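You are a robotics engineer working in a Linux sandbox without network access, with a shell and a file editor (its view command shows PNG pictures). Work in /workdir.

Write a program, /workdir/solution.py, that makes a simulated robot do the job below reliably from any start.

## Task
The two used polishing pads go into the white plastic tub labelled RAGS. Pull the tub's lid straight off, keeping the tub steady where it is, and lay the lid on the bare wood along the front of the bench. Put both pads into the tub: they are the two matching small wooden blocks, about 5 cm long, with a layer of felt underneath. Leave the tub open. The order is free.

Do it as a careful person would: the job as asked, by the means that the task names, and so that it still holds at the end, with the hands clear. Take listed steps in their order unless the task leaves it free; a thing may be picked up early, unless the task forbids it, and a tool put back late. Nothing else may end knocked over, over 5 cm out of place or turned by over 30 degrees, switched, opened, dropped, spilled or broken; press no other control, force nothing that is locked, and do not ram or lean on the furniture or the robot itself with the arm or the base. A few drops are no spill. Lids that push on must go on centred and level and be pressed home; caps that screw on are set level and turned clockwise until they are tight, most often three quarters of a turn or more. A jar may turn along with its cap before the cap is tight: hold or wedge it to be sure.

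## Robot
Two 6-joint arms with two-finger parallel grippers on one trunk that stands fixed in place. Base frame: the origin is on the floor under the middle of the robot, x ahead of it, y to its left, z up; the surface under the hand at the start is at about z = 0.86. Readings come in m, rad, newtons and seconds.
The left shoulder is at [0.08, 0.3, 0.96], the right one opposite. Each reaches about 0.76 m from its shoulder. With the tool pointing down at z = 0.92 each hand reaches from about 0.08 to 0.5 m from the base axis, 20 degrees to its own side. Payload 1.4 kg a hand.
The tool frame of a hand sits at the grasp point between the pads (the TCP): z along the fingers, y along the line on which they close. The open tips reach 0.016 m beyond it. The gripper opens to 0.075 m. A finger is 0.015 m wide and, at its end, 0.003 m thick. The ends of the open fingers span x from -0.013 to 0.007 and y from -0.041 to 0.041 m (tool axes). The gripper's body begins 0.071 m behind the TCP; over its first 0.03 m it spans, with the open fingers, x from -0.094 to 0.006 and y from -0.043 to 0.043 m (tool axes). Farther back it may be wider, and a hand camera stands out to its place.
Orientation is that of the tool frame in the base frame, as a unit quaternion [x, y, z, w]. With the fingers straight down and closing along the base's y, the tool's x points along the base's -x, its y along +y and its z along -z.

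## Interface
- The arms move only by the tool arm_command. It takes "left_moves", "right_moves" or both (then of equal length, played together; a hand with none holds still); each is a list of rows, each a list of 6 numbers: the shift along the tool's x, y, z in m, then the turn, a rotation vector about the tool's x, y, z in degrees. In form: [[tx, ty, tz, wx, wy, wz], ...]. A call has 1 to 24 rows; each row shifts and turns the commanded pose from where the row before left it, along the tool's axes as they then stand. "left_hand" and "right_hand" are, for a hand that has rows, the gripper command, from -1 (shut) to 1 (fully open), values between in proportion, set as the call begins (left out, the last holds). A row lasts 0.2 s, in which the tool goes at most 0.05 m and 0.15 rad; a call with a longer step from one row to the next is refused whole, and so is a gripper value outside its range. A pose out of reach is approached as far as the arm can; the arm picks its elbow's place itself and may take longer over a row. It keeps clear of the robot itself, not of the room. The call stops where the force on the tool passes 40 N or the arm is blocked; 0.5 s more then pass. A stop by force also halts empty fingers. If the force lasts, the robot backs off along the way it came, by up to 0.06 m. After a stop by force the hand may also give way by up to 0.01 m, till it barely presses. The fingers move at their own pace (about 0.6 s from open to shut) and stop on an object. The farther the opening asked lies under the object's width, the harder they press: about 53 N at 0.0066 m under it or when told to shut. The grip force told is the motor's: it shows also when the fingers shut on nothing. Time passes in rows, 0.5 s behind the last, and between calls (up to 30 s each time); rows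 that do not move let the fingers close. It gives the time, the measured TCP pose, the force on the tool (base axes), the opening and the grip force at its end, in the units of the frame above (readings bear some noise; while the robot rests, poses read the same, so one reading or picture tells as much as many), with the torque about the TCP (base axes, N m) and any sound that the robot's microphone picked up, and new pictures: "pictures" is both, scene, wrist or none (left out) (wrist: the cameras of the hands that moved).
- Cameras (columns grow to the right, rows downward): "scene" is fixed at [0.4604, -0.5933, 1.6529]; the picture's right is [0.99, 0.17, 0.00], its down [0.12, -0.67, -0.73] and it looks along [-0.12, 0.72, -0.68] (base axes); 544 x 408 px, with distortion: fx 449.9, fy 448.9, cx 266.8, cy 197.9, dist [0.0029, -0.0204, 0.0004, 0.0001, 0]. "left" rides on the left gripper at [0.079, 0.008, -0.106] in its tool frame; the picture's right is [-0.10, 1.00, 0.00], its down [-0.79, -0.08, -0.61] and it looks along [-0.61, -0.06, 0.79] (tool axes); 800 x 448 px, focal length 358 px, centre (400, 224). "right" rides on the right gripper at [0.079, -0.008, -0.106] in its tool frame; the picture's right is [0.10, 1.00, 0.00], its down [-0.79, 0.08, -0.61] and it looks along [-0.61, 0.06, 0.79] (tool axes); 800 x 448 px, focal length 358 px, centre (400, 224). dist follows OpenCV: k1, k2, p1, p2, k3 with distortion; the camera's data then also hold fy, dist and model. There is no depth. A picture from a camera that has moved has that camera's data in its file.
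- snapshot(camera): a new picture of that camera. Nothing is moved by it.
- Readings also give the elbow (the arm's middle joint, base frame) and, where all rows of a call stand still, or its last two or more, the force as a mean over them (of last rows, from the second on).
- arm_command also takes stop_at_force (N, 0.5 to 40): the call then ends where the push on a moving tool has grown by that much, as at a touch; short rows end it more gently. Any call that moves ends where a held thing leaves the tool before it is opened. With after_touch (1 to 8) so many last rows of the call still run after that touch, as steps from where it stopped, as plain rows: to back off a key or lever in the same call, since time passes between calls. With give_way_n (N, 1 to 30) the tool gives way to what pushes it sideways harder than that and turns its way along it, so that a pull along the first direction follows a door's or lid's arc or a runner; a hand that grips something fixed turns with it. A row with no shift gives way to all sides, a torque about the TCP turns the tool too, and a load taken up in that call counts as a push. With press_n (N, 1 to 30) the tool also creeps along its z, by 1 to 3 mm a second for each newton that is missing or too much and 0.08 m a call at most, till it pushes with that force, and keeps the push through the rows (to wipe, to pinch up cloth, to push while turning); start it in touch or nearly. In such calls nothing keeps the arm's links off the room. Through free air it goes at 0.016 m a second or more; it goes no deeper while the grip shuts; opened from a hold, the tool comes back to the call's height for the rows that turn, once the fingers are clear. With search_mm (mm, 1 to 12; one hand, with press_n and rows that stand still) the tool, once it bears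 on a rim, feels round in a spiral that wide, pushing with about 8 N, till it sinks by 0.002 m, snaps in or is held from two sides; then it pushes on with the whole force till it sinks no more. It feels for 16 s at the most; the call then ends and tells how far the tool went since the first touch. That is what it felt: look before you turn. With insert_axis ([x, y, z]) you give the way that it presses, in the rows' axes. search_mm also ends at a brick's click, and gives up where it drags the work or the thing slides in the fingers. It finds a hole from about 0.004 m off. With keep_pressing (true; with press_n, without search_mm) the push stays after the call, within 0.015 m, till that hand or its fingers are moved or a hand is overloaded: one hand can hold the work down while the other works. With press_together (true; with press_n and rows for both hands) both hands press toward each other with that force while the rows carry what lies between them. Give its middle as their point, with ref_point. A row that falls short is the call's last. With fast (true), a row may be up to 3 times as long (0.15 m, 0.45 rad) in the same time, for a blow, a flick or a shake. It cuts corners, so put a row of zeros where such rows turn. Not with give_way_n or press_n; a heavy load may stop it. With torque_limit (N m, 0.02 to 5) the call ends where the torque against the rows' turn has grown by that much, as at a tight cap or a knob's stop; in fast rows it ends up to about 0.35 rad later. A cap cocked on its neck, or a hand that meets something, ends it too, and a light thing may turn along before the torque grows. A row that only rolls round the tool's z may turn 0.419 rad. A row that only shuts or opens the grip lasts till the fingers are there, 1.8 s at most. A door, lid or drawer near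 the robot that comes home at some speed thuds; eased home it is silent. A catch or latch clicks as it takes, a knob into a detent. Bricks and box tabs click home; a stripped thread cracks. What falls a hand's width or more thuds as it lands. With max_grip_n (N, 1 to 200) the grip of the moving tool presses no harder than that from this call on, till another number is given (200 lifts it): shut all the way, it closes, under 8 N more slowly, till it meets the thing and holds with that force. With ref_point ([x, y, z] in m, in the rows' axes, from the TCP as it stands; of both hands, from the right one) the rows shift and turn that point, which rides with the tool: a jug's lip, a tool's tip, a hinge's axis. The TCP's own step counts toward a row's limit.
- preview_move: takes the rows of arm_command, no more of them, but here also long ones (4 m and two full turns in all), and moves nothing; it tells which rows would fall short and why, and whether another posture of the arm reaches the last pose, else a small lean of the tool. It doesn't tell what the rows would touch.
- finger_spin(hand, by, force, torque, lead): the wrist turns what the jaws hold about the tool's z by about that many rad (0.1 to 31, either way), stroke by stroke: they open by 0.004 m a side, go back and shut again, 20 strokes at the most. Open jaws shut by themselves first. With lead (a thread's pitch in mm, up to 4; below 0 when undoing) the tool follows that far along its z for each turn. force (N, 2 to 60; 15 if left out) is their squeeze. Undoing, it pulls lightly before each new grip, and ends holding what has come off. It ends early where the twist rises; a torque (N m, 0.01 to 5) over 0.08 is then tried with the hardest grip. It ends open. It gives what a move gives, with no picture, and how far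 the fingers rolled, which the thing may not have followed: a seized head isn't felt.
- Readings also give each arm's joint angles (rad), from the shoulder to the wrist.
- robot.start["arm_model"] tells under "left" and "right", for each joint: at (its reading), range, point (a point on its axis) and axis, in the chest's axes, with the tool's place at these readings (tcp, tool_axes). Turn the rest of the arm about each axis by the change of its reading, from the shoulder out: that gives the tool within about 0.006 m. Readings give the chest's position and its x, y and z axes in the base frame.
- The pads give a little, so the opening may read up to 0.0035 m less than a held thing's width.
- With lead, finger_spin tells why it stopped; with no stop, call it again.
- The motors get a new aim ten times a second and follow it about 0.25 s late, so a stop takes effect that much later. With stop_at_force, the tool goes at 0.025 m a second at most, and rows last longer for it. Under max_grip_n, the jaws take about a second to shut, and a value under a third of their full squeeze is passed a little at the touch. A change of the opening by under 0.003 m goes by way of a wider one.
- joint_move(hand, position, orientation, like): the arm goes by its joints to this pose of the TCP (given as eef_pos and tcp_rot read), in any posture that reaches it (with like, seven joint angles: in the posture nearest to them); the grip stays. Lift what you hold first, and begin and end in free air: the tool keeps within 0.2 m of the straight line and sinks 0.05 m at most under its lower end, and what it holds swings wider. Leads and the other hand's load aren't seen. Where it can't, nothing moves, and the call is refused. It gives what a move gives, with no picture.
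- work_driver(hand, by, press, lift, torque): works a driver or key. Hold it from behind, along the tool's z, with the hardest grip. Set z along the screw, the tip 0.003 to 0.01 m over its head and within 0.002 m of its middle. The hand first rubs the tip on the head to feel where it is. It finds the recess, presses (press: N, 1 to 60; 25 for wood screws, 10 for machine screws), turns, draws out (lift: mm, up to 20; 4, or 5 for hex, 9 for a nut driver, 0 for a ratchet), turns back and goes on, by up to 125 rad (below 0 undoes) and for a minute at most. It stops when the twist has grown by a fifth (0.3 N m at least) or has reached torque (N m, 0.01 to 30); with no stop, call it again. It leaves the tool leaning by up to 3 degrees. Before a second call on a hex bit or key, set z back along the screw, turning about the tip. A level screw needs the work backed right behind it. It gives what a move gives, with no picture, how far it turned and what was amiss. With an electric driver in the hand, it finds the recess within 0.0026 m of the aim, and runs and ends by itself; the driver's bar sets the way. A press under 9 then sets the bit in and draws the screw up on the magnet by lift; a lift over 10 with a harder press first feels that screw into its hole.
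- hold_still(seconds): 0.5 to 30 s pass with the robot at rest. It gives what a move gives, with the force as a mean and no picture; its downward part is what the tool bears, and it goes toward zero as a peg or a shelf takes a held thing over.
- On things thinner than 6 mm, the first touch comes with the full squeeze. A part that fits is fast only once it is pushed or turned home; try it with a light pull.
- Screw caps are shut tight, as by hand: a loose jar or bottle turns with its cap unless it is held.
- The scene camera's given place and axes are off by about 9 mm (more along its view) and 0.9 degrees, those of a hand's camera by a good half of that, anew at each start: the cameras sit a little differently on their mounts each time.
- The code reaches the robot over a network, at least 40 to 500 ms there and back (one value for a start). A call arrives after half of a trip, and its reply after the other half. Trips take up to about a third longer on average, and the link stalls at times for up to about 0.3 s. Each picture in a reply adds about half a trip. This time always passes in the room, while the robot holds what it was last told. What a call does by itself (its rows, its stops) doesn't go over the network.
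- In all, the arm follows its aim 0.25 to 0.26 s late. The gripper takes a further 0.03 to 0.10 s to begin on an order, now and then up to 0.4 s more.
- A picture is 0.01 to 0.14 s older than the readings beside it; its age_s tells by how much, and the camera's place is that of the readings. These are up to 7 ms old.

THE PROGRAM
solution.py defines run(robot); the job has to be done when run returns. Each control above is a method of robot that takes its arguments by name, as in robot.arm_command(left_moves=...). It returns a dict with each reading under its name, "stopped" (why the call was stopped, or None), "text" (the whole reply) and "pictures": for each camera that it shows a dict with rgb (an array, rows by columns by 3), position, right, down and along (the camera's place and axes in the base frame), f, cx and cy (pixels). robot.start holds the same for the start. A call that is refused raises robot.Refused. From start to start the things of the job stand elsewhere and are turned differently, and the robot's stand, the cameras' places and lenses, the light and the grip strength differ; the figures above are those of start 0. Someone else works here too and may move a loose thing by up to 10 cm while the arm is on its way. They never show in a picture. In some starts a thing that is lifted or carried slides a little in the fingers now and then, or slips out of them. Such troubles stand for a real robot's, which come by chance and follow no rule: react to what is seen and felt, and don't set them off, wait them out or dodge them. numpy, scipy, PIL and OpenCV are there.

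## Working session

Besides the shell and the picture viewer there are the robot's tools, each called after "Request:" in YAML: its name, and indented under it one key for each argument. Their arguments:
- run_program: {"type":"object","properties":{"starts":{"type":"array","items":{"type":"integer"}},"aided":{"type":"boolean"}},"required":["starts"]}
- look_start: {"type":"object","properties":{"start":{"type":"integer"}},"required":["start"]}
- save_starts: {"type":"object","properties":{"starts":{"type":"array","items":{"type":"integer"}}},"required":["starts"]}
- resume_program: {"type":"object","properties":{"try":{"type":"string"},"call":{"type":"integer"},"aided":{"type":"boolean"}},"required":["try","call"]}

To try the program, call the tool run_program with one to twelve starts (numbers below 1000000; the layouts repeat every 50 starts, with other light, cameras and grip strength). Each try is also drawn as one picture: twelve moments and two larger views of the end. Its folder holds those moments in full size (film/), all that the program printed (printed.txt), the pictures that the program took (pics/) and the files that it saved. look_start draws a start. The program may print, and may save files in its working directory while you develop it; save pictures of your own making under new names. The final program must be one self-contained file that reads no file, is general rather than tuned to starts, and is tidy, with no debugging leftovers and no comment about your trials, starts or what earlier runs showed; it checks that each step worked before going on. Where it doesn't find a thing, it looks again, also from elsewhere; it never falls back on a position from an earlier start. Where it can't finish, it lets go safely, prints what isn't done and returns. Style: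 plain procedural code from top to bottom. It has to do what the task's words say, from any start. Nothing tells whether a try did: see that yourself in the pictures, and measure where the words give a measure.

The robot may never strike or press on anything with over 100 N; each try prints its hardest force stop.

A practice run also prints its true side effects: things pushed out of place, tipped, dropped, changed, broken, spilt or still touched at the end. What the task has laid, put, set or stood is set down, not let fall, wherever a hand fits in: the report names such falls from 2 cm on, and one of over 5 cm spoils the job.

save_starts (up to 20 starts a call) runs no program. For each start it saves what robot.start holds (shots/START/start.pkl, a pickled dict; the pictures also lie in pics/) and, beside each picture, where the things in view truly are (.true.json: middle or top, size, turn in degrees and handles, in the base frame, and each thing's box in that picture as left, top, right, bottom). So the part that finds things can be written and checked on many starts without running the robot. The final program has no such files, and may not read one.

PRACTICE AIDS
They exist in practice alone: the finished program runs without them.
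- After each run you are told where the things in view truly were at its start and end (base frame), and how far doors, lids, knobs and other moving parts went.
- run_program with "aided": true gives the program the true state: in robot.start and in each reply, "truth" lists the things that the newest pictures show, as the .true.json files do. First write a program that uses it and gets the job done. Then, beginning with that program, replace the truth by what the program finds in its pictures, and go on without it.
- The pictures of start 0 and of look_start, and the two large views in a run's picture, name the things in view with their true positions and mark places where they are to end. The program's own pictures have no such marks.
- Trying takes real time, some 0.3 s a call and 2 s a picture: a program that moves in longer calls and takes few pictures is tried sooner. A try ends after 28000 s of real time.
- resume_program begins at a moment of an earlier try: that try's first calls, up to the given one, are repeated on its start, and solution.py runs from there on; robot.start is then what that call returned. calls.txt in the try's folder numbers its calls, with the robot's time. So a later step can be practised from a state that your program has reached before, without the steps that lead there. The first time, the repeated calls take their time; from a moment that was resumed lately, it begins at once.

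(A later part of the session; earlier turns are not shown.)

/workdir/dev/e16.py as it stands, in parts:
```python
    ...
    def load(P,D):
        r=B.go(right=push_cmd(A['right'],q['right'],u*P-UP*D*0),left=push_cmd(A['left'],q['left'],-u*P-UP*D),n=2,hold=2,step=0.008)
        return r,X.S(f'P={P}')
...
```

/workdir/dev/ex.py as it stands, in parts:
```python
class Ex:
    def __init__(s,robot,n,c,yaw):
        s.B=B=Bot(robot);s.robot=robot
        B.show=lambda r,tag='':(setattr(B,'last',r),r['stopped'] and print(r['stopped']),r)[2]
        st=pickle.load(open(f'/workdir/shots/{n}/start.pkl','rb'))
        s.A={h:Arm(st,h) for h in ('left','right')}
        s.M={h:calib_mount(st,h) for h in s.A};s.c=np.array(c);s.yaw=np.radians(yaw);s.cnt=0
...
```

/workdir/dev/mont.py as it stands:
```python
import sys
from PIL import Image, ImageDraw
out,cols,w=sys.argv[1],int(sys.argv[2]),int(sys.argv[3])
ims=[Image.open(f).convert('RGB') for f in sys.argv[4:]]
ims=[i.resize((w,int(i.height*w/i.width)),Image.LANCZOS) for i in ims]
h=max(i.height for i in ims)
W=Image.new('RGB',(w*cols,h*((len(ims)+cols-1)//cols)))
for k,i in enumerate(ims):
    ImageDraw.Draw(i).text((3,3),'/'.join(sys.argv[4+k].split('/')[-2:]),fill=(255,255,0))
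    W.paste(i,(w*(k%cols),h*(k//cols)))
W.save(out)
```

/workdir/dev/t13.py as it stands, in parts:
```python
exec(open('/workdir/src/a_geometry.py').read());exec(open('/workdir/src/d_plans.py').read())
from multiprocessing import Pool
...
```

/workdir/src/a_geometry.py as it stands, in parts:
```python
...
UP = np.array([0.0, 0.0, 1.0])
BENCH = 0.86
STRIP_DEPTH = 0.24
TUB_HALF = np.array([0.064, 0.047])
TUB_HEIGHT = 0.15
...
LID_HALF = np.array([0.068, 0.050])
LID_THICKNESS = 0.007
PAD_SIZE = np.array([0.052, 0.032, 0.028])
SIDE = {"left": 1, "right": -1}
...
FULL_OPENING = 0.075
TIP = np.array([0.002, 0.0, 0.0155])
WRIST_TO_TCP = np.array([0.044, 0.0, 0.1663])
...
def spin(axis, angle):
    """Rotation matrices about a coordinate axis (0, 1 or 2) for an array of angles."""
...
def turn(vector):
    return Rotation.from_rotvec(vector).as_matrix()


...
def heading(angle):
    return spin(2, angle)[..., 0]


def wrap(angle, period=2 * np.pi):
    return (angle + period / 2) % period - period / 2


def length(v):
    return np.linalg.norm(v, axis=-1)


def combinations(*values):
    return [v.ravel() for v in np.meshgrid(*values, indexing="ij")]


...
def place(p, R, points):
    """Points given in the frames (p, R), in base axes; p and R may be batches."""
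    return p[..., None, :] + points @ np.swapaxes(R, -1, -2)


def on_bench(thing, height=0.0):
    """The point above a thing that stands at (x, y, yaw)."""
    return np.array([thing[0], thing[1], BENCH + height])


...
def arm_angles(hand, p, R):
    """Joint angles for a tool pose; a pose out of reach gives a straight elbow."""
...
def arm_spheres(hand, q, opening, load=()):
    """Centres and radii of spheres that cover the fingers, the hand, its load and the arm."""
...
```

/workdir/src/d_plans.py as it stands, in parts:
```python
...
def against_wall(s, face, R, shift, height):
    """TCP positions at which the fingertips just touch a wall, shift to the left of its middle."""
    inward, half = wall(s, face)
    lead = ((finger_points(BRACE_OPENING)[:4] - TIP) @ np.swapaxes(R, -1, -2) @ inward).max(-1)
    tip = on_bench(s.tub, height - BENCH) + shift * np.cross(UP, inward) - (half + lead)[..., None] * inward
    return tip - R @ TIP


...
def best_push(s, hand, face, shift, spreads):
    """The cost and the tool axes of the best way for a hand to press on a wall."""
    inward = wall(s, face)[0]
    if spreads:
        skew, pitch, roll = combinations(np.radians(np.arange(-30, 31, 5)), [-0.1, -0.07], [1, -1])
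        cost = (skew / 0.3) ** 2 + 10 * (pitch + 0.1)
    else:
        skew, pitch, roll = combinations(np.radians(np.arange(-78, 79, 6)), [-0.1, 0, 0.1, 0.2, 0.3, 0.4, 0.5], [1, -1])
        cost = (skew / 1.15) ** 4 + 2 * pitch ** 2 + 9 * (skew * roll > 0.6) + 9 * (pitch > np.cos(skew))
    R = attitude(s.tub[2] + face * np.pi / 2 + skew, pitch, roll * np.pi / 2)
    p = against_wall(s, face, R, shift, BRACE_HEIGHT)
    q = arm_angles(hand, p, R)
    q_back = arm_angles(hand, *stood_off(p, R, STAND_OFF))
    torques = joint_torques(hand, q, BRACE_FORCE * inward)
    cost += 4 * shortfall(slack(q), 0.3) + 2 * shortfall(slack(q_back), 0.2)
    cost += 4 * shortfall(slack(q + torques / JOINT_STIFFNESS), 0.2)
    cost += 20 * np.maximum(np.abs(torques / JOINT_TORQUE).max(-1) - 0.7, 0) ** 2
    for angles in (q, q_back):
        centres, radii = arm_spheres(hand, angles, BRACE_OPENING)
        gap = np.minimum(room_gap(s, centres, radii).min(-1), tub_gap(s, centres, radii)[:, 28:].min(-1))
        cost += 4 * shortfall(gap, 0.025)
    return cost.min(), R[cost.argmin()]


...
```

```bash
cd /workdir/src; cat > c_vision.py <<'E'


# ---------------------------------------------------------------- pictures


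def camera_pose(picture):
    axes = np.column_stack([picture["right"], picture["down"], picture["along"]])
    return np.array(picture["position"], float), Rotation.from_matrix(axes).as_matrix()


def project(view, points, camera=None):
    t, R = camera or view.camera
    local = (points - t) @ R
    flat = local[..., :2] / np.maximum(local[..., 2:], 0.01)
    r2 = np.minimum((flat ** 2).sum(-1, keepdims=True), 1.5)
    return flat * (1 + view.lens[0] * r2 + view.lens[1] * r2 ** 2) * view.focal + view.centre


def sample(image, pixels):
    """Bilinear image values at an array of pixel positions."""
    rows = np.asarray(pixels, np.float32).reshape(len(pixels), -1, 2)
    values = cv2.remap(image, rows, None, cv2.INTER_LINEAR, borderMode=cv2.BORDER_REPLICATE)
    return values.reshape(pixels.shape[:-1] + image.shape[2:])


def in_sight(view, pixels):
    """Which pixel positions lie in the picture and aren't covered by the robot."""
    size = np.array(view.hidden.shape[::-1])
    whole = np.clip(pixels, 0, size - 1).astype(int)
    return ((pixels > 2) & (pixels < size - 3)).all(-1) & (view.hidden[whole[..., 1], whole[..., 0]] == 0)


def make_view(picture):
    """A picture with its camera model, its colour gradients and the maps that tell wood from plastic."""
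    rgb = cv2.GaussianBlur(picture["rgb"].astype(np.float32), (0, 0), 0.9)
    red, green, blue = np.moveaxis(np.log(rgb + 5), -1, 0)
    yellow = green - blue
    tone = np.dstack([np.log(rgb + 25), 1.2 * yellow * rgb[..., 1] / (rgb[..., 1] + 12)])
    return SimpleNamespace(
        camera=camera_pose(picture), lens=picture.get("dist", (0, 0)),
        focal=np.array([picture["f"], picture.get("fy", picture["f"])]),
        centre=np.array([picture["cx"], picture["cy"]]),
        gx=cv2.Sobel(tone, cv2.CV_32F, 1, 0) / 8, gy=cv2.Sobel(tone, cv2.CV_32F, 0, 1) / 8,
        yellow=yellow, warm=red - blue, bright=green, hidden=np.zeros(yellow.shape, np.uint8))


def hide_robot(s, view, own_hand, depth):
    """Mark the pixels that are covered by parts of the robot nearer to the camera than depth."""
    t, R = view.camera
    for hand in SIDE:
        centres, radii = arm_spheres(hand, posture(s, hand), opening_of(s, hand), s.load[hand])
        distances = (centres - t) @ R[:, 2]
        pixels = np.clip(project(view, centres), -4000, 4000).astype(np.int32)
        doubt = 0.003 if hand == own_hand else 0.015
        if hand == own_hand or 0.05 < distances[0] < depth:
            for finger in (pixels[0:FINGER_POINTS:2], pixels[1:FINGER_POINTS:2]):
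                hull = cv2.convexHull(finger)
                cv2.fillConvexPoly(view.hidden, hull, 1)
                cv2.polylines(view.hidden, [hull], True, 1, int(2 * doubt * view.focal[0] / distances[0]))
        for pixel, radius, distance in zip(pixels, radii, distances):
            if radius and radius + 0.02 < distance < depth:
                cv2.circle(view.hidden, pixel.tolist(), int((radius + doubt) * view.focal[0] / distance), 1, -1)


# ---------------------------------------------------------------- outlines of the things


def rounded_loop(half, corner, height, counts=(14, 9, 5)):
    """Points and outward normals round a level rounded rectangle."""
    points, normals = [], []
    for side in range(4):
        a, b = np.subtract(half, corner)[:: 1 - 2 * (side % 2)]
        arc = heading((np.arange(counts[2]) + 0.5) / counts[2] * np.pi / 2)
        along = 1 - (2 * np.arange(counts[side % 2]) + 1) / counts[side % 2]
        out = np.vstack([arc, np.tile([0, 1, 0], (len(along), 1))])
        core = np.vstack([np.tile([a, b, height], (len(arc), 1)), np.outer(along, [a, 0, 0]) + [0, b, height]])
        points.append((core + corner * out) @ spin(2, side * np.pi / 2).T)
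        normals.append(out @ spin(2, side * np.pi / 2).T)
    return np.vstack(points), np.vstack(normals)


def prism_edges(eye, loops, body, heights, counts=(14, 9, 5)):
    """Points and directions of the edges that an upright body shows to the eye.

    Each loop is (half sizes, corner radius, height, whether its far side shows from above).
    """
    edges = []
    for half, corner, height, on_top in loops:
        points, normals = rounded_loop(half, corner, height, counts)
        shows = (((eye - points) * normals).sum(1) > 0.01) | (on_top and eye[2] > height + 0.012)
        edges.append(np.hstack([points, np.cross(UP, normals)])[shows])
    points = rounded_loop(*body, 0, (1, 1, 30))[0]
    bearing = wrap(np.arctan2(*(points - eye)[:, 1::-1].T) - np.arctan2(-eye[1], -eye[0]))
    for flank in (bearing.argmin(), bearing.argmax()):
        edges.append(np.r_[points[flank], UP] + np.outer(heights, [0, 0, 1, 0, 0, 0]))
    edges = np.vstack(edges)
    return edges[:, :3], edges[:, 3:]


def tub_edges(eye, top):
    foot = [((0.0646, 0.0462), 0.0178, 0.0232, False), ((0.0622, 0.0452), 0.018, 0, False)]
    return prism_edges(eye, top + foot, ((0.0628, 0.0452), 0.012), np.linspace(0.03, 0.142, 20))


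def shut_tub_edges(eye):
    return tub_edges(eye, [(LID_HALF, 0.022, TUB_HEIGHT + LID_THICKNESS, True), (LID_HALF, 0.022, TUB_HEIGHT, False)])


def open_tub_edges(eye):
    return tub_edges(eye, [(TUB_HALF, 0.018, TUB_HEIGHT, True), (TUB_HALF - 0.003, 0.015, TUB_HEIGHT, True)])


def lid_edges(eye):
    return prism_edges(eye, [(LID_HALF, 0.022, LID_THICKNESS, True)], (LID_HALF, 0.022), [0.003])


def pad_edges(eye):
    half = PAD_SIZE[:2] / 2
    loops = [(half - 0.001, 0.003, PAD_SIZE[2] - 0.001, True), (half, 0.002, 0.005, False), (half, 0.002, 0, False)]
    return prism_edges(eye, loops, (half, 0.003), np.linspace(0.007, 0.024, 5), (9, 6, 1))


def finger_edges(opening):
    corners = np.array([[-0.0306, 0, -0.021], [-0.0165, 0, 0.0011], [-0.0042, 0, 0.0148], [0.0076, 0, 0.0157],
                        [0.0079, 0.0021, 0.0129], [0.0079, 0.0068, -0.0132], [0.0079, 0.016, -0.0355]])
    points, directions = [], []
    for side in (-1, 1):
        chain = (corners + [0, opening / 2, 0]) * [1, side, 1]
        for a, b, count in zip(chain, chain[1:], (8, 6, 4, 2, 7, 8)):
            points.append(a + np.outer((np.arange(count) + 0.5) / count, b - a))
            directions.append(np.tile((b - a) / length(b - a), (count, 1)))
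    return np.vstack(points), np.vstack(directions)


# ---------------------------------------------------------------- fitting outlines to pictures


def nudged(camera, step):
    return camera[0] + step[3:], turn(step[:3]) @ camera[1]


def edge_pixels(view, points, directions, camera):
    """Where edges fall in the picture, and their normals there."""
    pixels = project(view, points, camera)
    along = project(view, points + 0.001 * directions, camera) - pixels
    return pixels, along[:, ::-1] * [-1, 1] / (length(along)[:, None] + 1e-9)


def edge_strength(gx, gy, nx, ny):
    """From 0 to 1: how clear an edge the gradients show across the normal."""
    across = np.maximum(length(gx * nx + gy * ny) - length(gx * ny - gy * nx), 0)
    return across / (across + 0.04)


def edge_profiles(view, pixels, normals, reach):
    offsets = np.arange(-reach, reach + 0.1, 0.5)
    line = pixels[:, None] + offsets[:, None] * normals[:, None]
    return offsets, edge_strength(sample(view.gx, line), sample(view.gy, line), *normals.T[..., None, None])


def nearest_edges(view, pixels, normals, reach):
    """The offset along each normal to the likeliest edge, and how much it is worth."""
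    offsets, strength = edge_profiles(view, pixels, normals, reach + 1)
    before, here, after = strength[:, :-2], strength[:, 1:-1], strength[:, 2:]
    worth = here * (here >= np.maximum(before, after)) * np.exp(-0.5 * (offsets[1:-1] / (0.6 * reach)) ** 2)
    peaks = offsets[1:-1] + 0.25 * np.clip((after - before) / np.maximum(2 * here - before - after, 1e-6), -1, 1)
    best = np.arange(len(pixels)), worth.argmax(1)
    return peaks[best], worth[best]


def edge_jacobian(view, points, normals, camera):
    """How far edges move along their normals as the camera turns and shifts."""
    here = project(view, points, camera)
    return np.column_stack([((project(view, points, nudged(camera, 1e-5 * step)) - here) * normals).sum(1) / 1e-5
                            for step in np.eye(6)])


def fit_camera(view, edges, camera, step, reaches, doubt):
    """Refine the step that takes a camera, given in a thing's axes, to where the thing's edges fit."""
    stiffness = np.diag(np.repeat(4 / np.square(doubt), 3))
    for reach in reaches:
        trial = nudged(camera, step)
        points, directions = edges(trial[0])
        pixels, normals = edge_pixels(view, points, directions, trial)
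        seen = in_sight(view, pixels)
        if seen.sum() < 20:
            return 0.0, step
        offsets, worth = nearest_edges(view, pixels[seen], normals[seen], reach)
        J = edge_jacobian(view, points[seen], normals[seen], trial)
        change = np.zeros(6)
        for _ in range(4):
            weighted = J.T * worth / (1 + ((offsets - J @ change) / (0.35 * reach)) ** 2)
            change = np.linalg.solve(weighted @ J + stiffness, weighted @ offsets - stiffness @ step)
        step = step + change
    return (worth * np.exp(-0.5 * (offsets - J @ change) ** 2)).sum() / (seen.sum() + 8), step


def edge_maps(view, grain):
    """Blurred edge strengths for eight directions; what the robot hides counts as faintly likely."""
    maps = []
    for angle in np.arange(8) * np.pi / 8:
        strength = edge_strength(view.gx, view.gy, np.float32(np.cos(angle)), np.float32(np.sin(angle)))
        strength = cv2.GaussianBlur(cv2.dilate(strength, np.ones((grain // 2 * 2 + 1,) * 2)), (0, 0), grain / 2)
        maps.append(np.pad(np.where(view.hidden, 0.15, strength)[1:-1, 1:-1], 1, constant_values=0.15))
    return np.array(maps, np.float32)


def rough_fits(view, maps, edges, camera, reach, grain, rolls, shifts):
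    """Try an outline all round its expected place, rolled and at other distances: (score, step) pairs."""
    points, directions = edges(camera[0])
    gaze = points.mean(0) - camera[0]
    angles = np.arange(-reach / length(gaze), reach / length(gaze), grain / view.focal[0])
    gaze /= length(gaze)
    sideways = np.cross(gaze, camera[1][:, 1])
    pans = np.array([sideways, np.cross(gaze, sideways)]) / length(sideways)
    grid = np.column_stack(combinations(angles, angles))
    fits = []
    for roll, shift in zip(*combinations(rolls, shifts)):
        step = np.r_[gaze * roll, gaze * shift]
        pixels, normals = edge_pixels(view, points, directions, nudged(camera, step))
        layers = np.round(np.arctan2(normals[:, 1], normals[:, 0]) * 8 / np.pi).astype(int) % 8
        slopes = [(project(view, points, nudged(camera, step + np.r_[0.01 * pan, 0, 0, 0])) - pixels) / 0.01
                  for pan in pans]
        moved = np.clip(pixels + 0.5 + np.tensordot(grid, slopes, 1), 0, np.array(maps.shape[:0:-1]) - 1).astype(int)
        scores = maps[layers, moved[..., 1], moved[..., 0]].mean(1)
        fits += [(scores[i], step + np.r_[grid[i] @ pans, 0, 0, 0]) for i in np.argsort(-scores)[:2]]
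    return fits


def camera_at(view, thing):
    """The view's camera in the axes of a thing that stands at (x, y, yaw)."""
    R = spin(2, thing[2])
    return (view.camera[0] - on_bench(thing)) @ R, R.T @ view.camera[1]


def standing_place(view, camera, height):
    """The (x, y, yaw) of a thing, from the camera in its axes: where its middle's ray meets that height."""
    R = view.camera[1] @ camera[1].T
    ray = R @ (height * UP - camera[0])
    middle = view.camera[0] + ray * (BENCH + height - view.camera[0][2]) / ray[2]
    return np.r_[middle[:2], np.arctan2(R[1, 0] - R[0, 1], R[0, 0] + R[1, 1])]


def fit_at_spots(view, edges, spots, height, reach, grain):
    """The best fit of an outline, at any yaw, near each spot: (score, (x, y, yaw)), best first."""
    maps = edge_maps(view, grain)
    found = []
    for spot in spots:
        rough = []
        for yaw in np.radians(np.arange(0, 180, 10)):
            camera = camera_at(view, [*spot, yaw])
            rough += [(score, camera, step) for score, step in rough_fits(view, maps, edges, camera, reach, grain, 0, 0)]
        fits = []
        for _, camera, step in sorted(rough, key=lambda fit: -fit[0])[:4]:
            camera = camera_at(view, standing_place(view, nudged(camera, step), height))
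            score, step = fit_camera(view, edges, camera, np.zeros(6), (2 + grain, 1 + grain, 2), (0.06, 0.04))
            fits.append((score, standing_place(view, nudged(camera, step), height)))
        found.append(max(fits, key=lambda fit: fit[0]))
    return sorted(found, key=lambda fit: -fit[0])


def best_spots(places, scores, count, apart):
    """The best scoring places, no two nearer to each other than apart."""
    spots = []
    while len(spots) < count and scores.max() > 0:
        spots.append(places[scores.argmax(), :2])
        scores = np.where(length(places[:, :2] - spots[-1]) < apart, 0, scores)
    return spots


def bench_grid(xs, ys):
    return np.column_stack(combinations(xs, ys, BENCH))


def find_strip(view):
    """The x of the middle of the bare wood between the bench's edge and the mat, and the wood's warmth."""
    xs = np.arange(0.2, 0.9, 0.005)
    pixels = project(view, bench_grid(xs, np.arange(-0.45, 0.35, 0.01))).reshape(len(xs), -1, 2)
    seen = in_sight(view, pixels)
    warm = np.array([np.median(row[ok]) if ok.sum() > 8 else np.nan for row, ok in zip(sample(view.warm, pixels), seen)])
    depth = round(STRIP_DEPTH / 0.005)
    best = 0.2, None, None
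    for i in range(6, len(xs) - depth - 6):
        wood, mat, floor = warm[i:i + depth], warm[i + depth + 1:i + depth + 6], warm[i - 6:i - 1]
        contrast = wood.mean() + 0.5 * wood[-5:].mean() - 1.2 * mat.mean() - 0.3 * floor.mean()
        if contrast > best[0]:
            best = contrast, (xs[i] + xs[i + depth]) / 2, np.median(wood)
    return best[1:]


def find_pale(s, view, edges, height):
    """Fits of a white thing of that height (the tub or its lid) on the bench, best first."""
    places = bench_grid(s.strip + np.arange(-0.14, 0.2, 0.01), np.arange(-0.6, 0.6, 0.01))
    floor = project(view, places)
    wood = np.median(sample(view.warm, floor)[in_sight(view, floor)])
    light = np.median(sample(view.bright, floor)[in_sight(view, floor)])
    pale = np.clip((0.85 * wood - view.warm) / (0.3 * wood), 0, 1) * np.clip((view.bright - light + 1.0) / 0.7, 0, 1)
    ring = 0.03 * heading(np.arange(6) * np.pi / 3)
    pixels = project(view, places[:, None] + np.vstack([ring + share * height * UP for share in (0.2, 0.6, 1)]))
    scores = np.where(in_sight(view, pixels), sample(pale, pixels), 0.3).mean(1) - 0.55
    return fit_at_spots(view, edges, best_spots(places, scores, 5, 0.05), height / 2, 0.04, 2)
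E
python3 - <<'E'
s=open('/workdir/src/a_geometry.py').read()
s=s.replace("TIP = np","FINGER_POINTS = 28\nTIP = np",1)
open('/workdir/src/a_geometry.py','w').write(s)
s=open('/workdir/src/d_plans.py').read()
s=s.replace("[:, 28:]","[:, FINGER_POINTS:]")
open('/workdir/src/d_plans.py','w').write(s)
E
cat > b_motion.py <<'E'


# ---------------------------------------------------------------- moving


def tool_pose(s, hand):
    return np.array(s.reading[hand + "_eef_pos"]), Rotation.from_quat(s.reading[hand + "_tcp_rot"]).as_matrix()


def posture(s, hand):
    return arm_angles(hand, *tool_pose(s, hand))


def opening_of(s, hand):
    return s.reading[hand + "_gripper_width"]
E
cat > /workdir/dev/off.py <<'E'
import glob,pickle,json,time,os,sys
for f in sorted(glob.glob('/workdir/src/[a-y]_*.py')): exec(compile(open(f).read(),f,'exec'))
from PIL import Image
np.set_printoptions(precision=3,suppress=True,linewidth=170)
def shot(n):
    st=pickle.load(open(f'/workdir/shots/{n}/start.pkl','rb'));T={}
    for c in ['scene','left','right']:
        for t in json.load(open(f'/workdir/shots/{n}/pics/000_{c}.true.json'))['things']: T.setdefault(t['name'],t)
    return st,{k:np.r_[v['centre'][:2],np.radians(v['yaw'])] for k,v in T.items() if 'yaw' in v and 'centre' in v}
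def overlay(pic,view,fits,edges,k=1):
    im=pic['rgb'].copy();m=view.hidden>0;im[m]=(im[m]*0.7+[0,0,50]).astype(np.uint8);im=cv2.resize(im,None,fx=k,fy=k,interpolation=cv2.INTER_CUBIC)
    for i,cam in enumerate(fits):
        if not isinstance(cam,tuple): cam=camera_at(view,cam)
        for u in project(view,edges(cam[0])[0],cam): cv2.circle(im,tuple(int(round((v+0.5)*k-0.5)) for v in np.clip(u,-999,9999)),1 if k>1 or im.shape[1]>600 else 0,[(0,255,0),(0,255,255),(255,0,255)][min(i,2)],-1)
    return im
def grid(ims,cols,out='/workdir/m.png'):
    ims=list(ims);h=max(i.shape[0] for i in ims);w=max(i.shape[1] for i in ims)
    W=np.zeros((h*((len(ims)+cols-1)//cols),w*cols,3),np.uint8)
    for k,i in enumerate(ims): W[h*(k//cols):h*(k//cols)+i.shape[0],w*(k%cols):w*(k%cols)+i.shape[1]]=i
    Image.fromarray(W).save(out)
def diff(a,b): return np.r_[(a[:2]-b[:2])*1000,np.degrees(wrap(a[2]-b[2],np.pi))].round(0)
E
cat > /workdir/dev/t14.py <<'E'
exec(open('/workdir/dev/off.py').read())
ims=[]
for n in range(30):
    st,T=shot(n);s=SimpleNamespace(reading=st,load={'left':(),'right':()});t=time.time()
    v=make_view(st['pictures']['scene']);hide_robot(s,v,None,9)
    s.strip,wood=find_strip(v)
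    F=find_pale(s,v,shut_tub_edges,0.157)
    print(n,round(s.strip,3),round(T['oil dish'][0]-0.19,3) if 'oil dish' in T else None,round(wood,2),[(round(float(f[0]),2),diff(f[1],T['white tub']).tolist()) for f in F[:3]],round(time.time()-t,1))
    ims.append(overlay(st['pictures']['scene'],v,[f[1] for f in F[:1]],shut_tub_edges))
grid(ims[:12],4)
E
OMP_NUM_THREADS=1 python3 /workdir/dev/t14.py
```

```text
Traceback (most recent call last):
  File "/workdir/dev/t14.py", line 5, in <module>
    v=make_view(st['pictures']['scene']);hide_robot(s,v,None,9)
                                         ~~~~~~~~~~^^^^^^^^^^^^
  File "/workdir/src/c_vision.py", line 57, in hide_robot
    hull = cv2.convexHull(finger)
cv2.error: OpenCV(4.12.0) /io/opencv/modules/imgproc/src/convhull.cpp:143: error: (-215:Assertion failed) total >= 0 && (depth == CV_32F || depth == CV_32S) in function 'convexHull'
```

View /workdir/m.png

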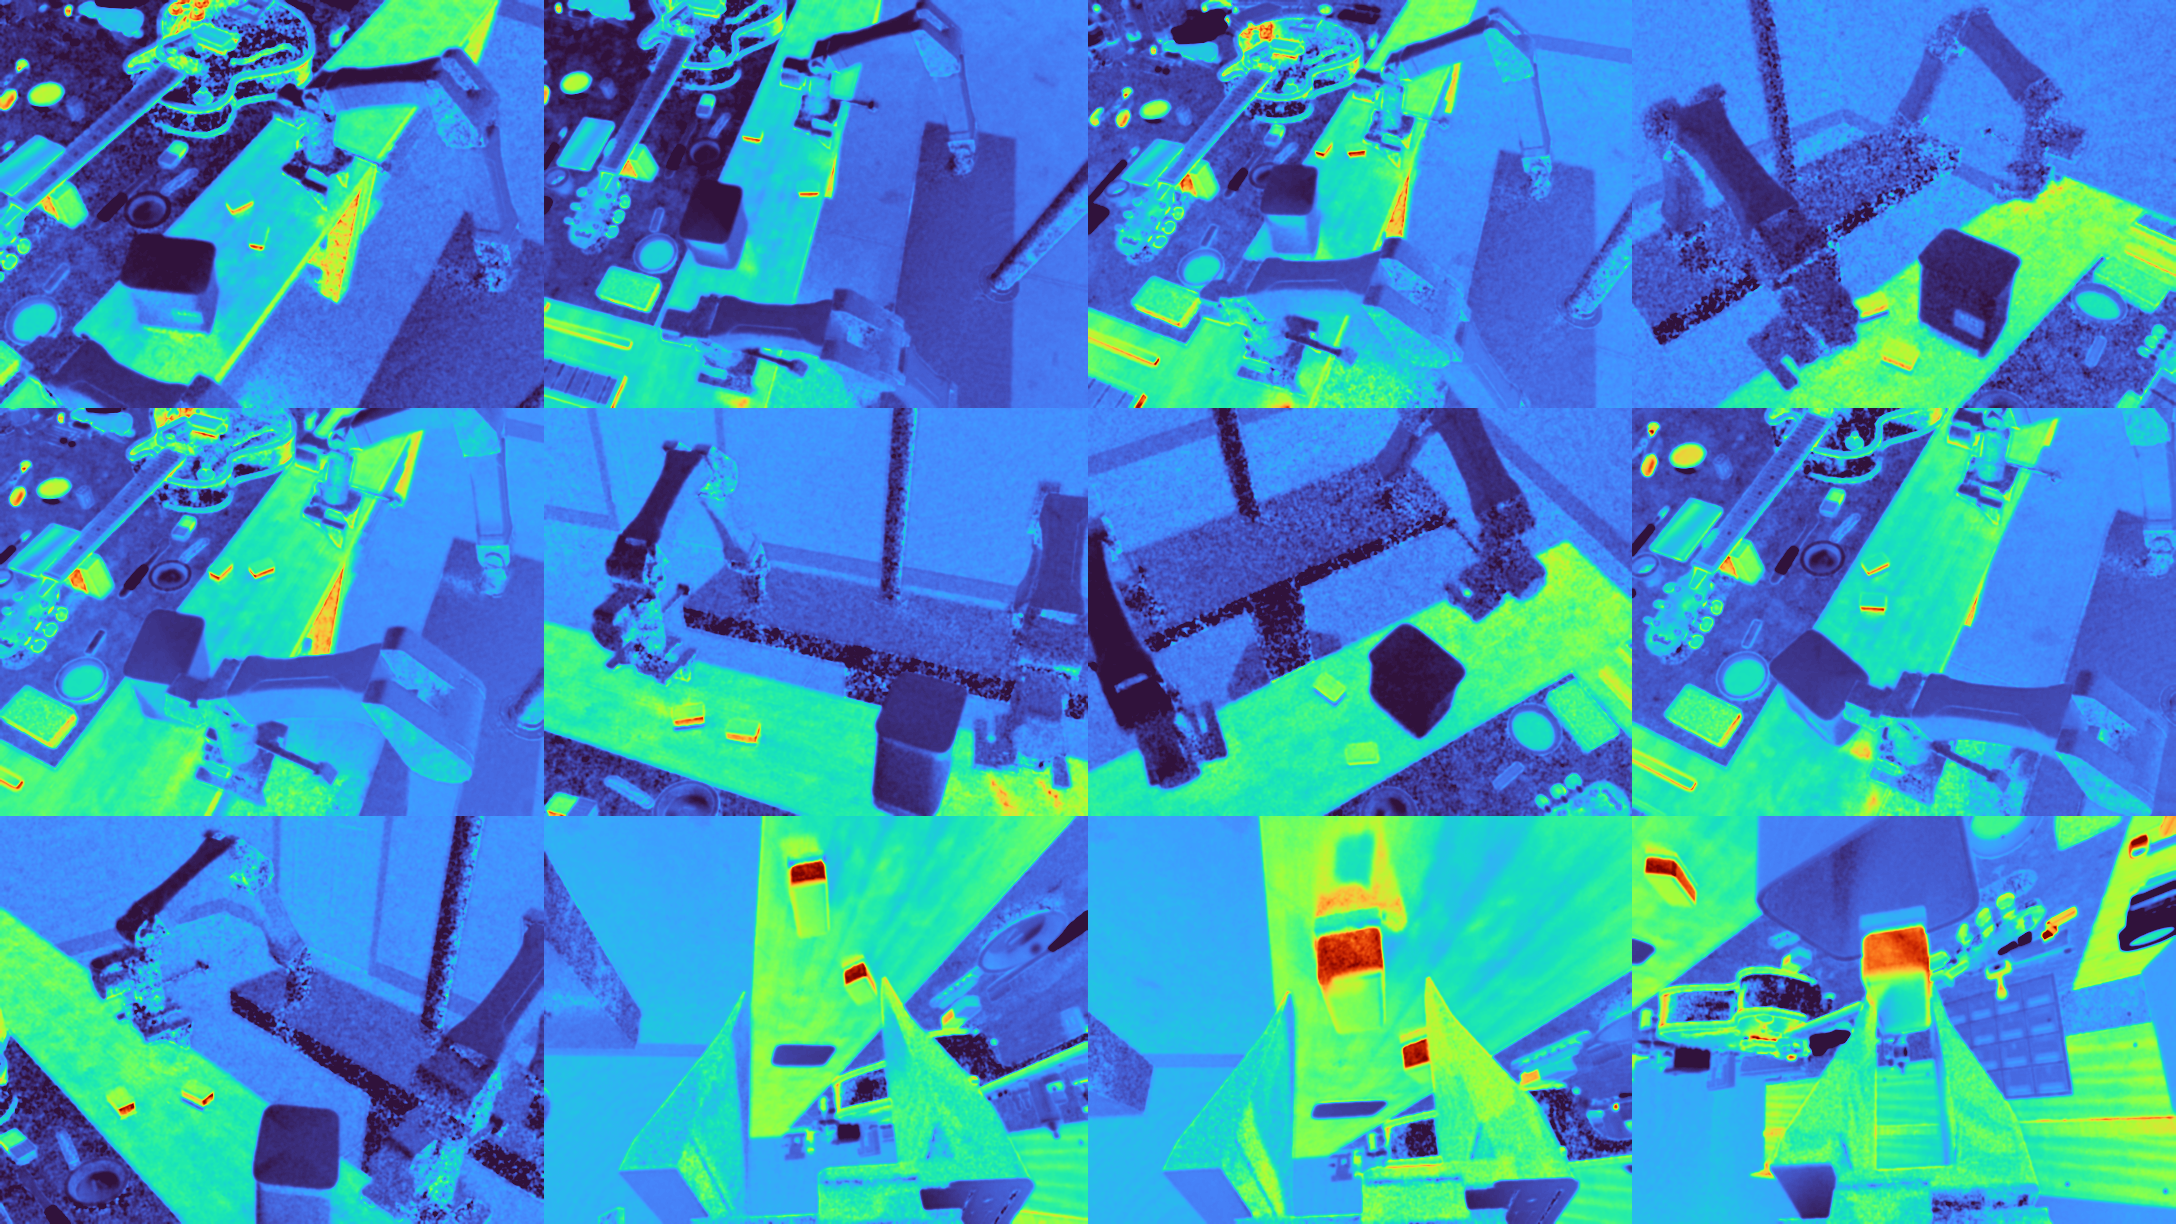

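```bash
cd /workdir/src; sed -i 's/hull = cv2.convexHull(finger)/hull = cv2.convexHull(finger.copy())/' c_vision.py; OMP_NUM_THREADS=1 python3 /workdir/dev/t14.py
```

```text
0 0.35 0.505 0.48 [(0.64, [-11.0, -15.0, 1.0]), (0.64, [-11.0, -14.0, 1.0]), (0.61, [-11.0, -14.0, 1.0])] 0.5
1 0.515 0.505 0.65 [(0.51, [-2.0, 9.0, -1.0]), (0.5, [-1.0, 9.0, 0.0]), (0.26, [4.0, 1.0, 2.0])] 0.5
2 0.53 0.505 0.65 [(0.58, [10.0, 11.0, -1.0]), (0.57, [10.0, 11.0, -1.0]), (0.57, [10.0, 11.0, -1.0])] 0.5
3 0.5 0.505 0.77 [(0.55, [-18.0, 2.0, 0.0]), (0.54, [-18.0, 0.0, -2.0]), (0.52, [-18.0, 1.0, 1.0])] 0.4
4 0.505 0.505 0.88 [(0.58, [-8.0, -2.0, -1.0]), (0.58, [-8.0, -2.0, -1.0]), (0.57, [-8.0, -2.0, -1.0])] 0.4
5 0.49 0.455 0.76 [(0.51, [14.0, -17.0, -1.0]), (0.51, [13.0, -15.0, 2.0]), (0.24, [100.0, -193.0, -5.0])] 0.4
6 0.52 0.505 0.9 [(0.62, [4.0, -15.0, -0.0]), (0.14, [26.0, 548.0, -11.0]), (0.13, [17.0, 546.0, -3.0])] 0.4
7 0.52 0.505 0.75 [(0.52, [1.0, 1.0, -2.0]), (0.52, [1.0, 1.0, -2.0]), (0.51, [1.0, 1.0, -2.0])] 0.4
8 0.52 0.505 0.94 [(0.64, [6.0, -9.0, 0.0]), (0.63, [6.0, -9.0, -0.0]), (0.13, [75.0, 365.0, 51.0])] 0.4
9 0.5 0.505 0.9 [(0.61, [-16.0, 11.0, 1.0]), (0.61, [-16.0, 11.0, 0.0]), (0.57, [-16.0, 11.0, 1.0])] 0.4
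10 0.525 0.505 0.77 [(0.52, [2.0, 13.0, 2.0]), (0.49, [3.0, 13.0, -1.0]), (0.22, [76.0, -113.0, -8.0])] 0.4
11 0.43 None 0.83 [(0.59, [-31.0, 0.0, 0.0]), (0.59, [-31.0, 0.0, 0.0]), (0.59, [-31.0, 0.0, 1.0])] 0.5
12 0.525 0.505 0.86 [(0.58, [6.0, 9.0, 1.0]), (0.58, [6.0, 9.0, 1.0]), (0.58, [6.0, 9.0, 1.0])] 0.4
13 0.52 0.505 0.77 [(0.58, [3.0, 5.0, -1.0]), (0.57, [3.0, 5.0, -1.0]), (0.57, [3.0, 5.0, -0.0])] 0.4
14 0.595 0.605 0.91 [(0.69, [-15.0, -22.0, -1.0]), (0.69, [-15.0, -22.0, -1.0]), (0.12, [71.0, 450.0, -80.0])] 0.4
15 0.46 0.455 0.77 [(0.61, [-7.0, 13.0, 1.0]), (0.61, [-7.0, 13.0, 1.0]), (0.61, [-7.0, 13.0, 1.0])] 0.4
16 0.47 0.455 0.69 [(0.52, [0.0, 24.0, 0.0]), (0.51, [1.0, 22.0, 3.0]), (0.5, [-1.0, 24.0, 0.0])] 0.4
17 0.47 0.455 0.91 [(0.62, [3.0, -9.0, 2.0]), (0.12, [-60.0, 273.0, -5.0]), (0.12, [-84.0, 297.0, -87.0])] 0.4
18 0.47 0.455 0.77 [(0.56, [5.0, -4.0, 0.0]), (0.56, [5.0, -3.0, -0.0]), (0.56, [5.0, -4.0, 0.0])] 0.5
19 0.52 None 0.73 [(0.58, [7.0, 13.0, -1.0]), (0.58, [7.0, 13.0, 0.0]), (0.3, [-131.0, 12.0, -3.0])] 0.5
20 0.505 0.505 0.68 [(0.51, [-12.0, 7.0, -1.0]), (0.4, [-10.0, 6.0, -0.0]), (0.4, [-7.0, 3.0, -1.0])] 0.4
21 0.46 None 0.8 [(0.56, [-5.0, -7.0, -0.0]), (0.56, [-5.0, -7.0, -0.0]), (0.56, [-5.0, -7.0, 0.0])] 0.5
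22 0.505 0.505 0.81 [(0.56, [-6.0, 3.0, -1.0]), (0.55, [-6.0, 3.0, -1.0]), (0.29, [21.0, -7.0, -1.0])] 0.5
23 0.46 0.455 0.81 [(0.64, [-7.0, -1.0, 1.0]), (0.63, [-7.0, -1.0, 1.0]), (0.59, [-7.0, -1.0, 2.0])] 0.5
24 0.515 None 0.82 [(0.56, [6.0, 7.0, -1.0]), (0.27, [-78.0, -74.0, 88.0]), (0.27, [-77.0, -74.0, 89.0])] 0.5
25 0.47 0.455 0.8 [(0.6, [1.0, -11.0, 1.0]), (0.58, [2.0, -13.0, 1.0]), (0.31, [36.0, -154.0, 1.0])] 0.4
26 0.495 0.505 0.92 [(0.65, [-23.0, -13.0, 0.0]), (0.65, [-23.0, -13.0, -0.0]), (0.64, [-23.0, -13.0, 0.0])] 0.4
27 0.52 None 0.88 [(0.63, [0.0, -9.0, -0.0]), (0.63, [0.0, -9.0, -0.0]), (0.63, [0.0, -9.0, 0.0])] 0.5
28 0.54 0.505 0.77 [(0.55, [16.0, 21.0, 0.0]), (0.55, [16.0, 21.0, -0.0]), (0.54, [16.0, 21.0, 1.0])] 0.4
29 0.445 None 0.68 [(0.61, [-18.0, -7.0, -0.0]), (0.61, [-18.0, -7.0, -1.0]), (0.61, [-18.0, -7.0, -1.0])] 0.5
```

```bash
cd /workdir/src; python3 - <<'E'
s=open('c_vision.py').read()
a=s.index('def find_strip');b=s.index('def find_pale')
s=s[:a]+'''def find_strip(view):
    """The x of the middle of the bare wood between the bench's edge and the mat, or None."""
    xs = np.arange(0.2, 0.9, 0.005)
    pixels = project(view, bench_grid(xs, np.arange(-0.45, 0.35, 0.01))).reshape(len(xs), -1, 2)
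    seen = in_sight(view, pixels)
    known = seen.sum(1) > 8
    if known.sum() < 40:
        return None
    warm = [np.median(row[ok]) for row, ok in zip(sample(view.warm, pixels)[known], seen[known])]
    warm = np.interp(xs, xs[known], warm)
    depth = round(STRIP_DEPTH / 0.005) + 2
    best = 0.2, None
    for i in range(6, len(xs) - depth - 6):
        wood, mat, floor = warm[i:i + depth], warm[i + depth + 1:i + depth + 6], warm[i - 6:i - 1]
        contrast = wood.mean() + 0.5 * wood[-5:].mean() - 1.2 * mat.mean() - 0.3 * floor.mean()
        if contrast > best[0]:
            best = contrast, xs[i] + STRIP_DEPTH / 2
    return best[1]


'''+s[b:]+'''

def pad_colour(view, pad):
    """How much yellower the sides of a pad at (x, y, yaw) are than its felt and the bench round it."""
    eye = camera_at(view, pad)[0]
    points, normals = rounded_loop(PAD_SIZE[:2] / 2, 0.002, 0, (9, 6, 1))
    facing = points[((eye - points) * normals).sum(1) > 0.25 * length(eye[:2])]
    ring = rounded_loop(PAD_SIZE[:2] / 2 + 0.025, 0.02, 0.01, (9, 6, 3))[0]
    levels = []
    for part in (np.vstack([facing + 0.012 * UP, facing + 0.019 * UP]), facing + 0.0025 * UP, ring):
        pixels = project(view, place(on_bench(pad), spin(2, pad[2]), part))
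        seen = in_sight(view, pixels)
        if seen.sum() < 3:
            return 0.0
        levels.append(np.quantile(sample(view.yellow, pixels)[seen], 0.75 if part is ring else 0.5))
    return min(levels[0] - levels[1], levels[0] - levels[2] + 0.03)


def pad_spots(view, places, count):
    """The places whose near side looks yellower than the bench all round."""
    toward = (view.camera[0] - places) * [1, 1, 0]
    toward /= length(toward)[:, None]
    fan = toward[:, None] @ spin(2, [-0.6, 0, 0.6])[:, None]
    sides = np.concatenate([places[:, None] + 0.019 * fan + z * UP for z in (0.012, 0.02)], 2)
    sides = project(view, sides.transpose(1, 0, 2, 3).reshape(len(places), -1, 3))
    ring = project(view, places[:, None] + 0.05 * heading(np.arange(12) * np.pi / 6))
    smooth = cv2.GaussianBlur(view.yellow, (0, 0), 1.5)
    scores = sample(smooth, sides).mean(1) - np.quantile(sample(smooth, ring), 0.75, axis=1)
    return best_spots(places, scores * in_sight(view, sides).all(1), count, 0.025)
'''
open('c_vision.py','w').write(s)
E
cat > /workdir/dev/t15.py <<'E'
exec(open('/workdir/dev/off.py').read())
ims=[]
for n in range(30):
    st,T=shot(n);s=SimpleNamespace(reading=st,load={'left':(),'right':()});t=time.time()
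    v=make_view(st['pictures']['scene']);hide_robot(s,v,None,9)
    s.strip=find_strip(v)
    tub=find_pale(s,v,shut_tub_edges,0.157)[0][1];off=tub-T['white tub']
    spots=pad_spots(v,bench_grid(s.strip+np.arange(-0.13,0.17,0.004),np.arange(-0.5,0.45,0.004)),14)
    F=fit_at_spots(v,pad_edges,spots,0.014,0.016,1)
    o=f"{n} {s.strip-off[0]:.3f} ";used=[]
    for nm in ('felt oil pad','felt wax pad'):
        G=[f for f in F if length((f[1]-T[nm]-off)[:2])<0.03];used+=G
        o+=f"| {G[0][0]:.2f} {pad_colour(v,G[0][1]):.2f} {diff(G[0][1]-off*[1,1,0],T[nm])}" if G else '| none '
    o+=' F '+' '.join(f"{f[0]:.2f}/{pad_colour(v,f[1]):.2f}" for f in [f for f in F if not any(f is g for g in used)][:4])
    print(o,round(time.time()-t,1))
    ims.append(overlay(st['pictures']['scene'],v,[f[1] for f in F[:3]],pad_edges))
grid(ims[:12],4)
E
OMP_NUM_THREADS=1 python3 /workdir/dev/t15.py
```

```text
0 0.361 | none | none  F 0.37/0.06 0.33/0.04 0.29/0.04 0.29/-0.00 1.1
1 0.507 | 0.46 0.25 [-3.  3. -5.]| 0.36 0.23 [-0.  4.  8.] F 0.29/-0.07 0.28/-0.05 0.27/-0.08 0.23/0.14 1.1
2 0.510 | 0.49 0.27 [ 2.  4. -1.]| 0.46 0.37 [1. 3. 4.] F 0.49/-0.16 0.39/0.17 0.39/0.00 0.35/-0.10 1.1
3 0.508 | 0.44 0.33 [-0. -0.  5.]| 0.39 0.42 [-5. -1. -8.] F 0.51/0.49 0.40/0.24 0.34/-0.03 0.30/0.02 1.1
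4 0.503 | 0.52 0.25 [ -6. -10.  -0.]| 0.51 -0.02 [-7. -5. -2.] F 0.31/0.02 0.30/-0.15 0.28/-0.03 0.26/0.03 1.1
5 0.461 | 0.42 0.44 [ 16.  -4. -85.]| 0.39 0.28 [ 3.  2. 10.] F 0.51/0.47 0.38/0.02 0.36/0.03 0.33/-0.06 1.0
6 0.506 | 0.48 0.04 [ 0. -2.  0.]| 0.36 0.04 [ -4.  11. -88.] F 0.24/0.02 0.23/0.00 0.23/0.08 0.23/0.05 1.0
7 0.509 | 0.53 0.19 [ 3.  2. -2.]| 0.46 0.08 [ 4. -0. -0.] F 0.30/-0.08 0.30/-0.08 0.29/-0.08 0.29/-0.07 1.1
8 0.504 | 0.55 0.01 [-5.  4. -3.]| 0.48 0.10 [-4.  8. -1.] F 0.32/0.03 0.32/0.01 0.31/0.01 0.30/-0.26 1.0
9 0.506 | 0.43 0.11 [-1.  2. -2.]| 0.57 -0.10 [2. 2. 3.] F 0.34/-0.11 0.33/-0.08 0.29/0.04 0.28/-0.01 1.1
10 0.513 | 0.49 0.27 [4. 5. 1.]| 0.48 0.21 [ 4.  3. -4.] F 0.37/0.18 0.37/0.19 0.34/0.02 0.33/0.12 1.2
11 0.451 | 0.47 0.21 [-2. -1. -0.]| 0.47 0.23 [-4. -3.  7.] F 0.39/-0.02 0.34/-0.02 0.28/0.02 0.26/-0.03 1.2
12 0.509 | 0.52 0.14 [ 2. -3.  2.]| 0.52 -0.12 [ 3. -4.  0.] F 0.30/0.02 0.29/0.02 0.29/0.02 0.29/0.07 1.1
13 0.507 | 0.51 0.13 [ 1. -3.  4.]| 0.50 -0.12 [-1. -2. -2.] F 0.27/-0.22 0.26/0.01 0.26/0.01 0.26/0.14 1.1
14 0.605 | 0.46 0.06 [-4.  3.  2.]| 0.55 -0.04 [ 0.  7. -2.] F 0.32/0.10 0.28/-0.00 0.28/-0.01 0.26/-0.01 0.9
15 0.457 | 0.45 0.09 [-2.  1. -0.]| 0.46 0.03 [ 1. -2. -5.] F 0.31/0.02 0.31/0.02 0.29/0.03 0.23/-0.13 0.9
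16 0.460 | 0.42 0.24 [-2.  4.  5.]| 0.42 -0.04 [-10.  12.   0.] F 0.33/-0.14 0.26/-0.20 0.26/-0.01 0.22/0.02 0.9
17 0.457 | 0.44 0.12 [-0. -1.  6.]| 0.52 0.05 [ 1. -0.  2.] F 0.34/0.01 0.29/-0.01 0.27/-0.01 0.26/-0.01 0.8
18 0.455 | 0.52 0.18 [ 1. -6. -1.]| 0.38 0.03 [-9.  0. 87.] F 0.31/0.00 0.30/0.02 0.29/0.02 0.22/0.02 0.9
19 0.503 | 0.44 0.08 [-1.  1. -4.]| 0.26 0.06 [ -9. -23.  13.] F 0.30/-0.09 0.28/-0.02 0.26/0.01 0.25/-0.19 0.9
20 0.507 | 0.32 0.22 [ -3.  -1. -18.]| 0.40 0.13 [ 3.  6. -1.] F 0.38/0.21 0.37/0.17 0.26/0.01 0.24/-0.04 0.8
21 0.455 | 0.45 0.22 [-1. -4. -4.]| 0.49 0.05 [ 0. -3. -1.] F 0.31/-0.26 0.31/-0.01 0.24/-0.09 0.24/-0.09 0.9
22 0.501 | 0.40 0.18 [0. 6. 0.]| 0.47 0.11 [-5.  7. -4.] F 0.42/0.00 0.35/0.00 0.35/0.01 0.34/-0.01 0.9
23 0.457 | 0.45 0.21 [-1. -1.  5.]| 0.51 -0.10 [-0. -0.  2.] F 0.34/-0.01 0.33/-0.21 0.29/0.17 0.27/0.00 0.9
24 0.499 | 0.48 0.32 [-6. -0. -5.]| 0.48 0.23 [-4.  2. -3.] F 0.43/-0.05 0.42/-0.08 0.41/0.01 0.25/0.01 1.0
25 0.464 | 0.39 0.21 [  0.  -2. -14.]| 0.36 0.21 [  1.   6. -43.] F 0.38/-0.14 0.37/0.00 0.32/0.05 0.32/-0.03 0.8
26 0.508 | 0.45 0.04 [ 3.  3. -4.]| 0.34 0.07 [ -1.   2. -15.] F 0.31/-0.20 0.30/-0.02 0.27/-0.03 0.26/-0.20 0.9
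27 0.510 | 0.43 0.19 [ 3. -1.  4.]| 0.50 0.11 [ 3. -0. -1.] F 0.22/0.08 0.21/0.00 0.21/0.07 0.20/0.06 1.0
28 0.509 | 0.37 0.22 [ 1. -2. -9.]| none  F 0.45/0.01 0.44/0.01 0.39/-0.06 0.32/-0.07 0.8
29 0.453 | 0.52 0.23 [-4. -9.  1.]| 0.43 0.23 [-2. -6.  5.] F 0.35/-0.02 0.34/-0.02 0.31/0.01 0.28/-0.01 1.0
```

```bash
cd /workdir; cat > /workdir/dev/t16.py <<'E'
exec(open('/workdir/dev/off.py').read())
for n in (0,1):
    st,T=shot(n);s=SimpleNamespace(reading=st,load={'left':(),'right':()})
    v=make_view(st['pictures']['scene']);hide_robot(s,v,None,9)
    xs = np.arange(0.2, 0.9, 0.02)
    pixels = project(v, bench_grid(xs, np.arange(-0.45, 0.35, 0.01))).reshape(len(xs), -1, 2)
    seen = in_sight(v, pixels)
    print([(round(float(x),2),int(ok.sum()),round(float(np.median(row[ok])),2)) for x,row, ok in zip(xs,sample(v.warm, pixels), seen)])
E
python3 dev/t16.py 2>&1 | grep -v Warn; python3 dev/mont.py m.png 1 2176 m.png
```

```text
[(0.2, 48, 0.44), (0.22, 46, 0.43), (0.24, 44, 0.44), (0.26, 40, 0.45), (0.28, 40, 0.44), (0.3, 40, 0.44), (0.32, 41, 0.48), (0.34, 40, 0.48), (0.36, 40, 0.5), (0.38, 31, 0.98), (0.4, 29, 1.0), (0.42, 30, 0.99), (0.44, 32, 1.01), (0.46, 35, 0.98), (0.48, 38, 0.25), (0.5, 42, 0.19), (0.52, 46, 0.2), (0.54, 47, 0.2), (0.56, 48, 0.61), (0.58, 56, 0.88), (0.6, 59, 0.91), (0.62, 58, 0.87), (0.64, 58, 0.25), (0.66, 58, 0.26), (0.68, 57, 0.28), (0.7, 57, 0.28), (0.72, 57, 0.29), (0.74, 56, 0.27), (0.76, 56, 0.26), (0.78, 56, 0.27), (0.8, 55, 0.27), (0.82, 55, 0.31), (0.84, 55, 0.36), (0.86, 54, 0.63), (0.88, 52, 0.45)]
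[(0.2, 54, 0.31), (0.22, 55, 0.31), (0.24, 56, 0.32), (0.26, 58, 0.31), (0.28, 58, 0.32), (0.3, 59, 0.33), (0.32, 53, 0.38), (0.34, 52, 0.39), (0.36, 53, 0.4), (0.38, 51, 0.79), (0.4, 45, 0.71), (0.42, 43, 0.71), (0.44, 44, 0.66), (0.46, 45, 0.68), (0.48, 46, 0.65), (0.5, 47, 0.65), (0.52, 48, 0.62), (0.54, 49, 0.6), (0.56, 53, 0.6), (0.58, 56, 0.62), (0.6, 57, 0.63), (0.62, 59, 0.65), (0.64, 63, 0.11), (0.66, 67, 0.09), (0.68, 71, 0.13), (0.7, 77, 0.18), (0.72, 75, 0.2), (0.74, 73, 0.17), (0.76, 72, 0.19), (0.78, 70, 0.19), (0.8, 68, 0.18), (0.82, 66, 0.19), (0.84, 65, 0.26), (0.86, 63, 0.18), (0.88, 61, 0.15)]
```

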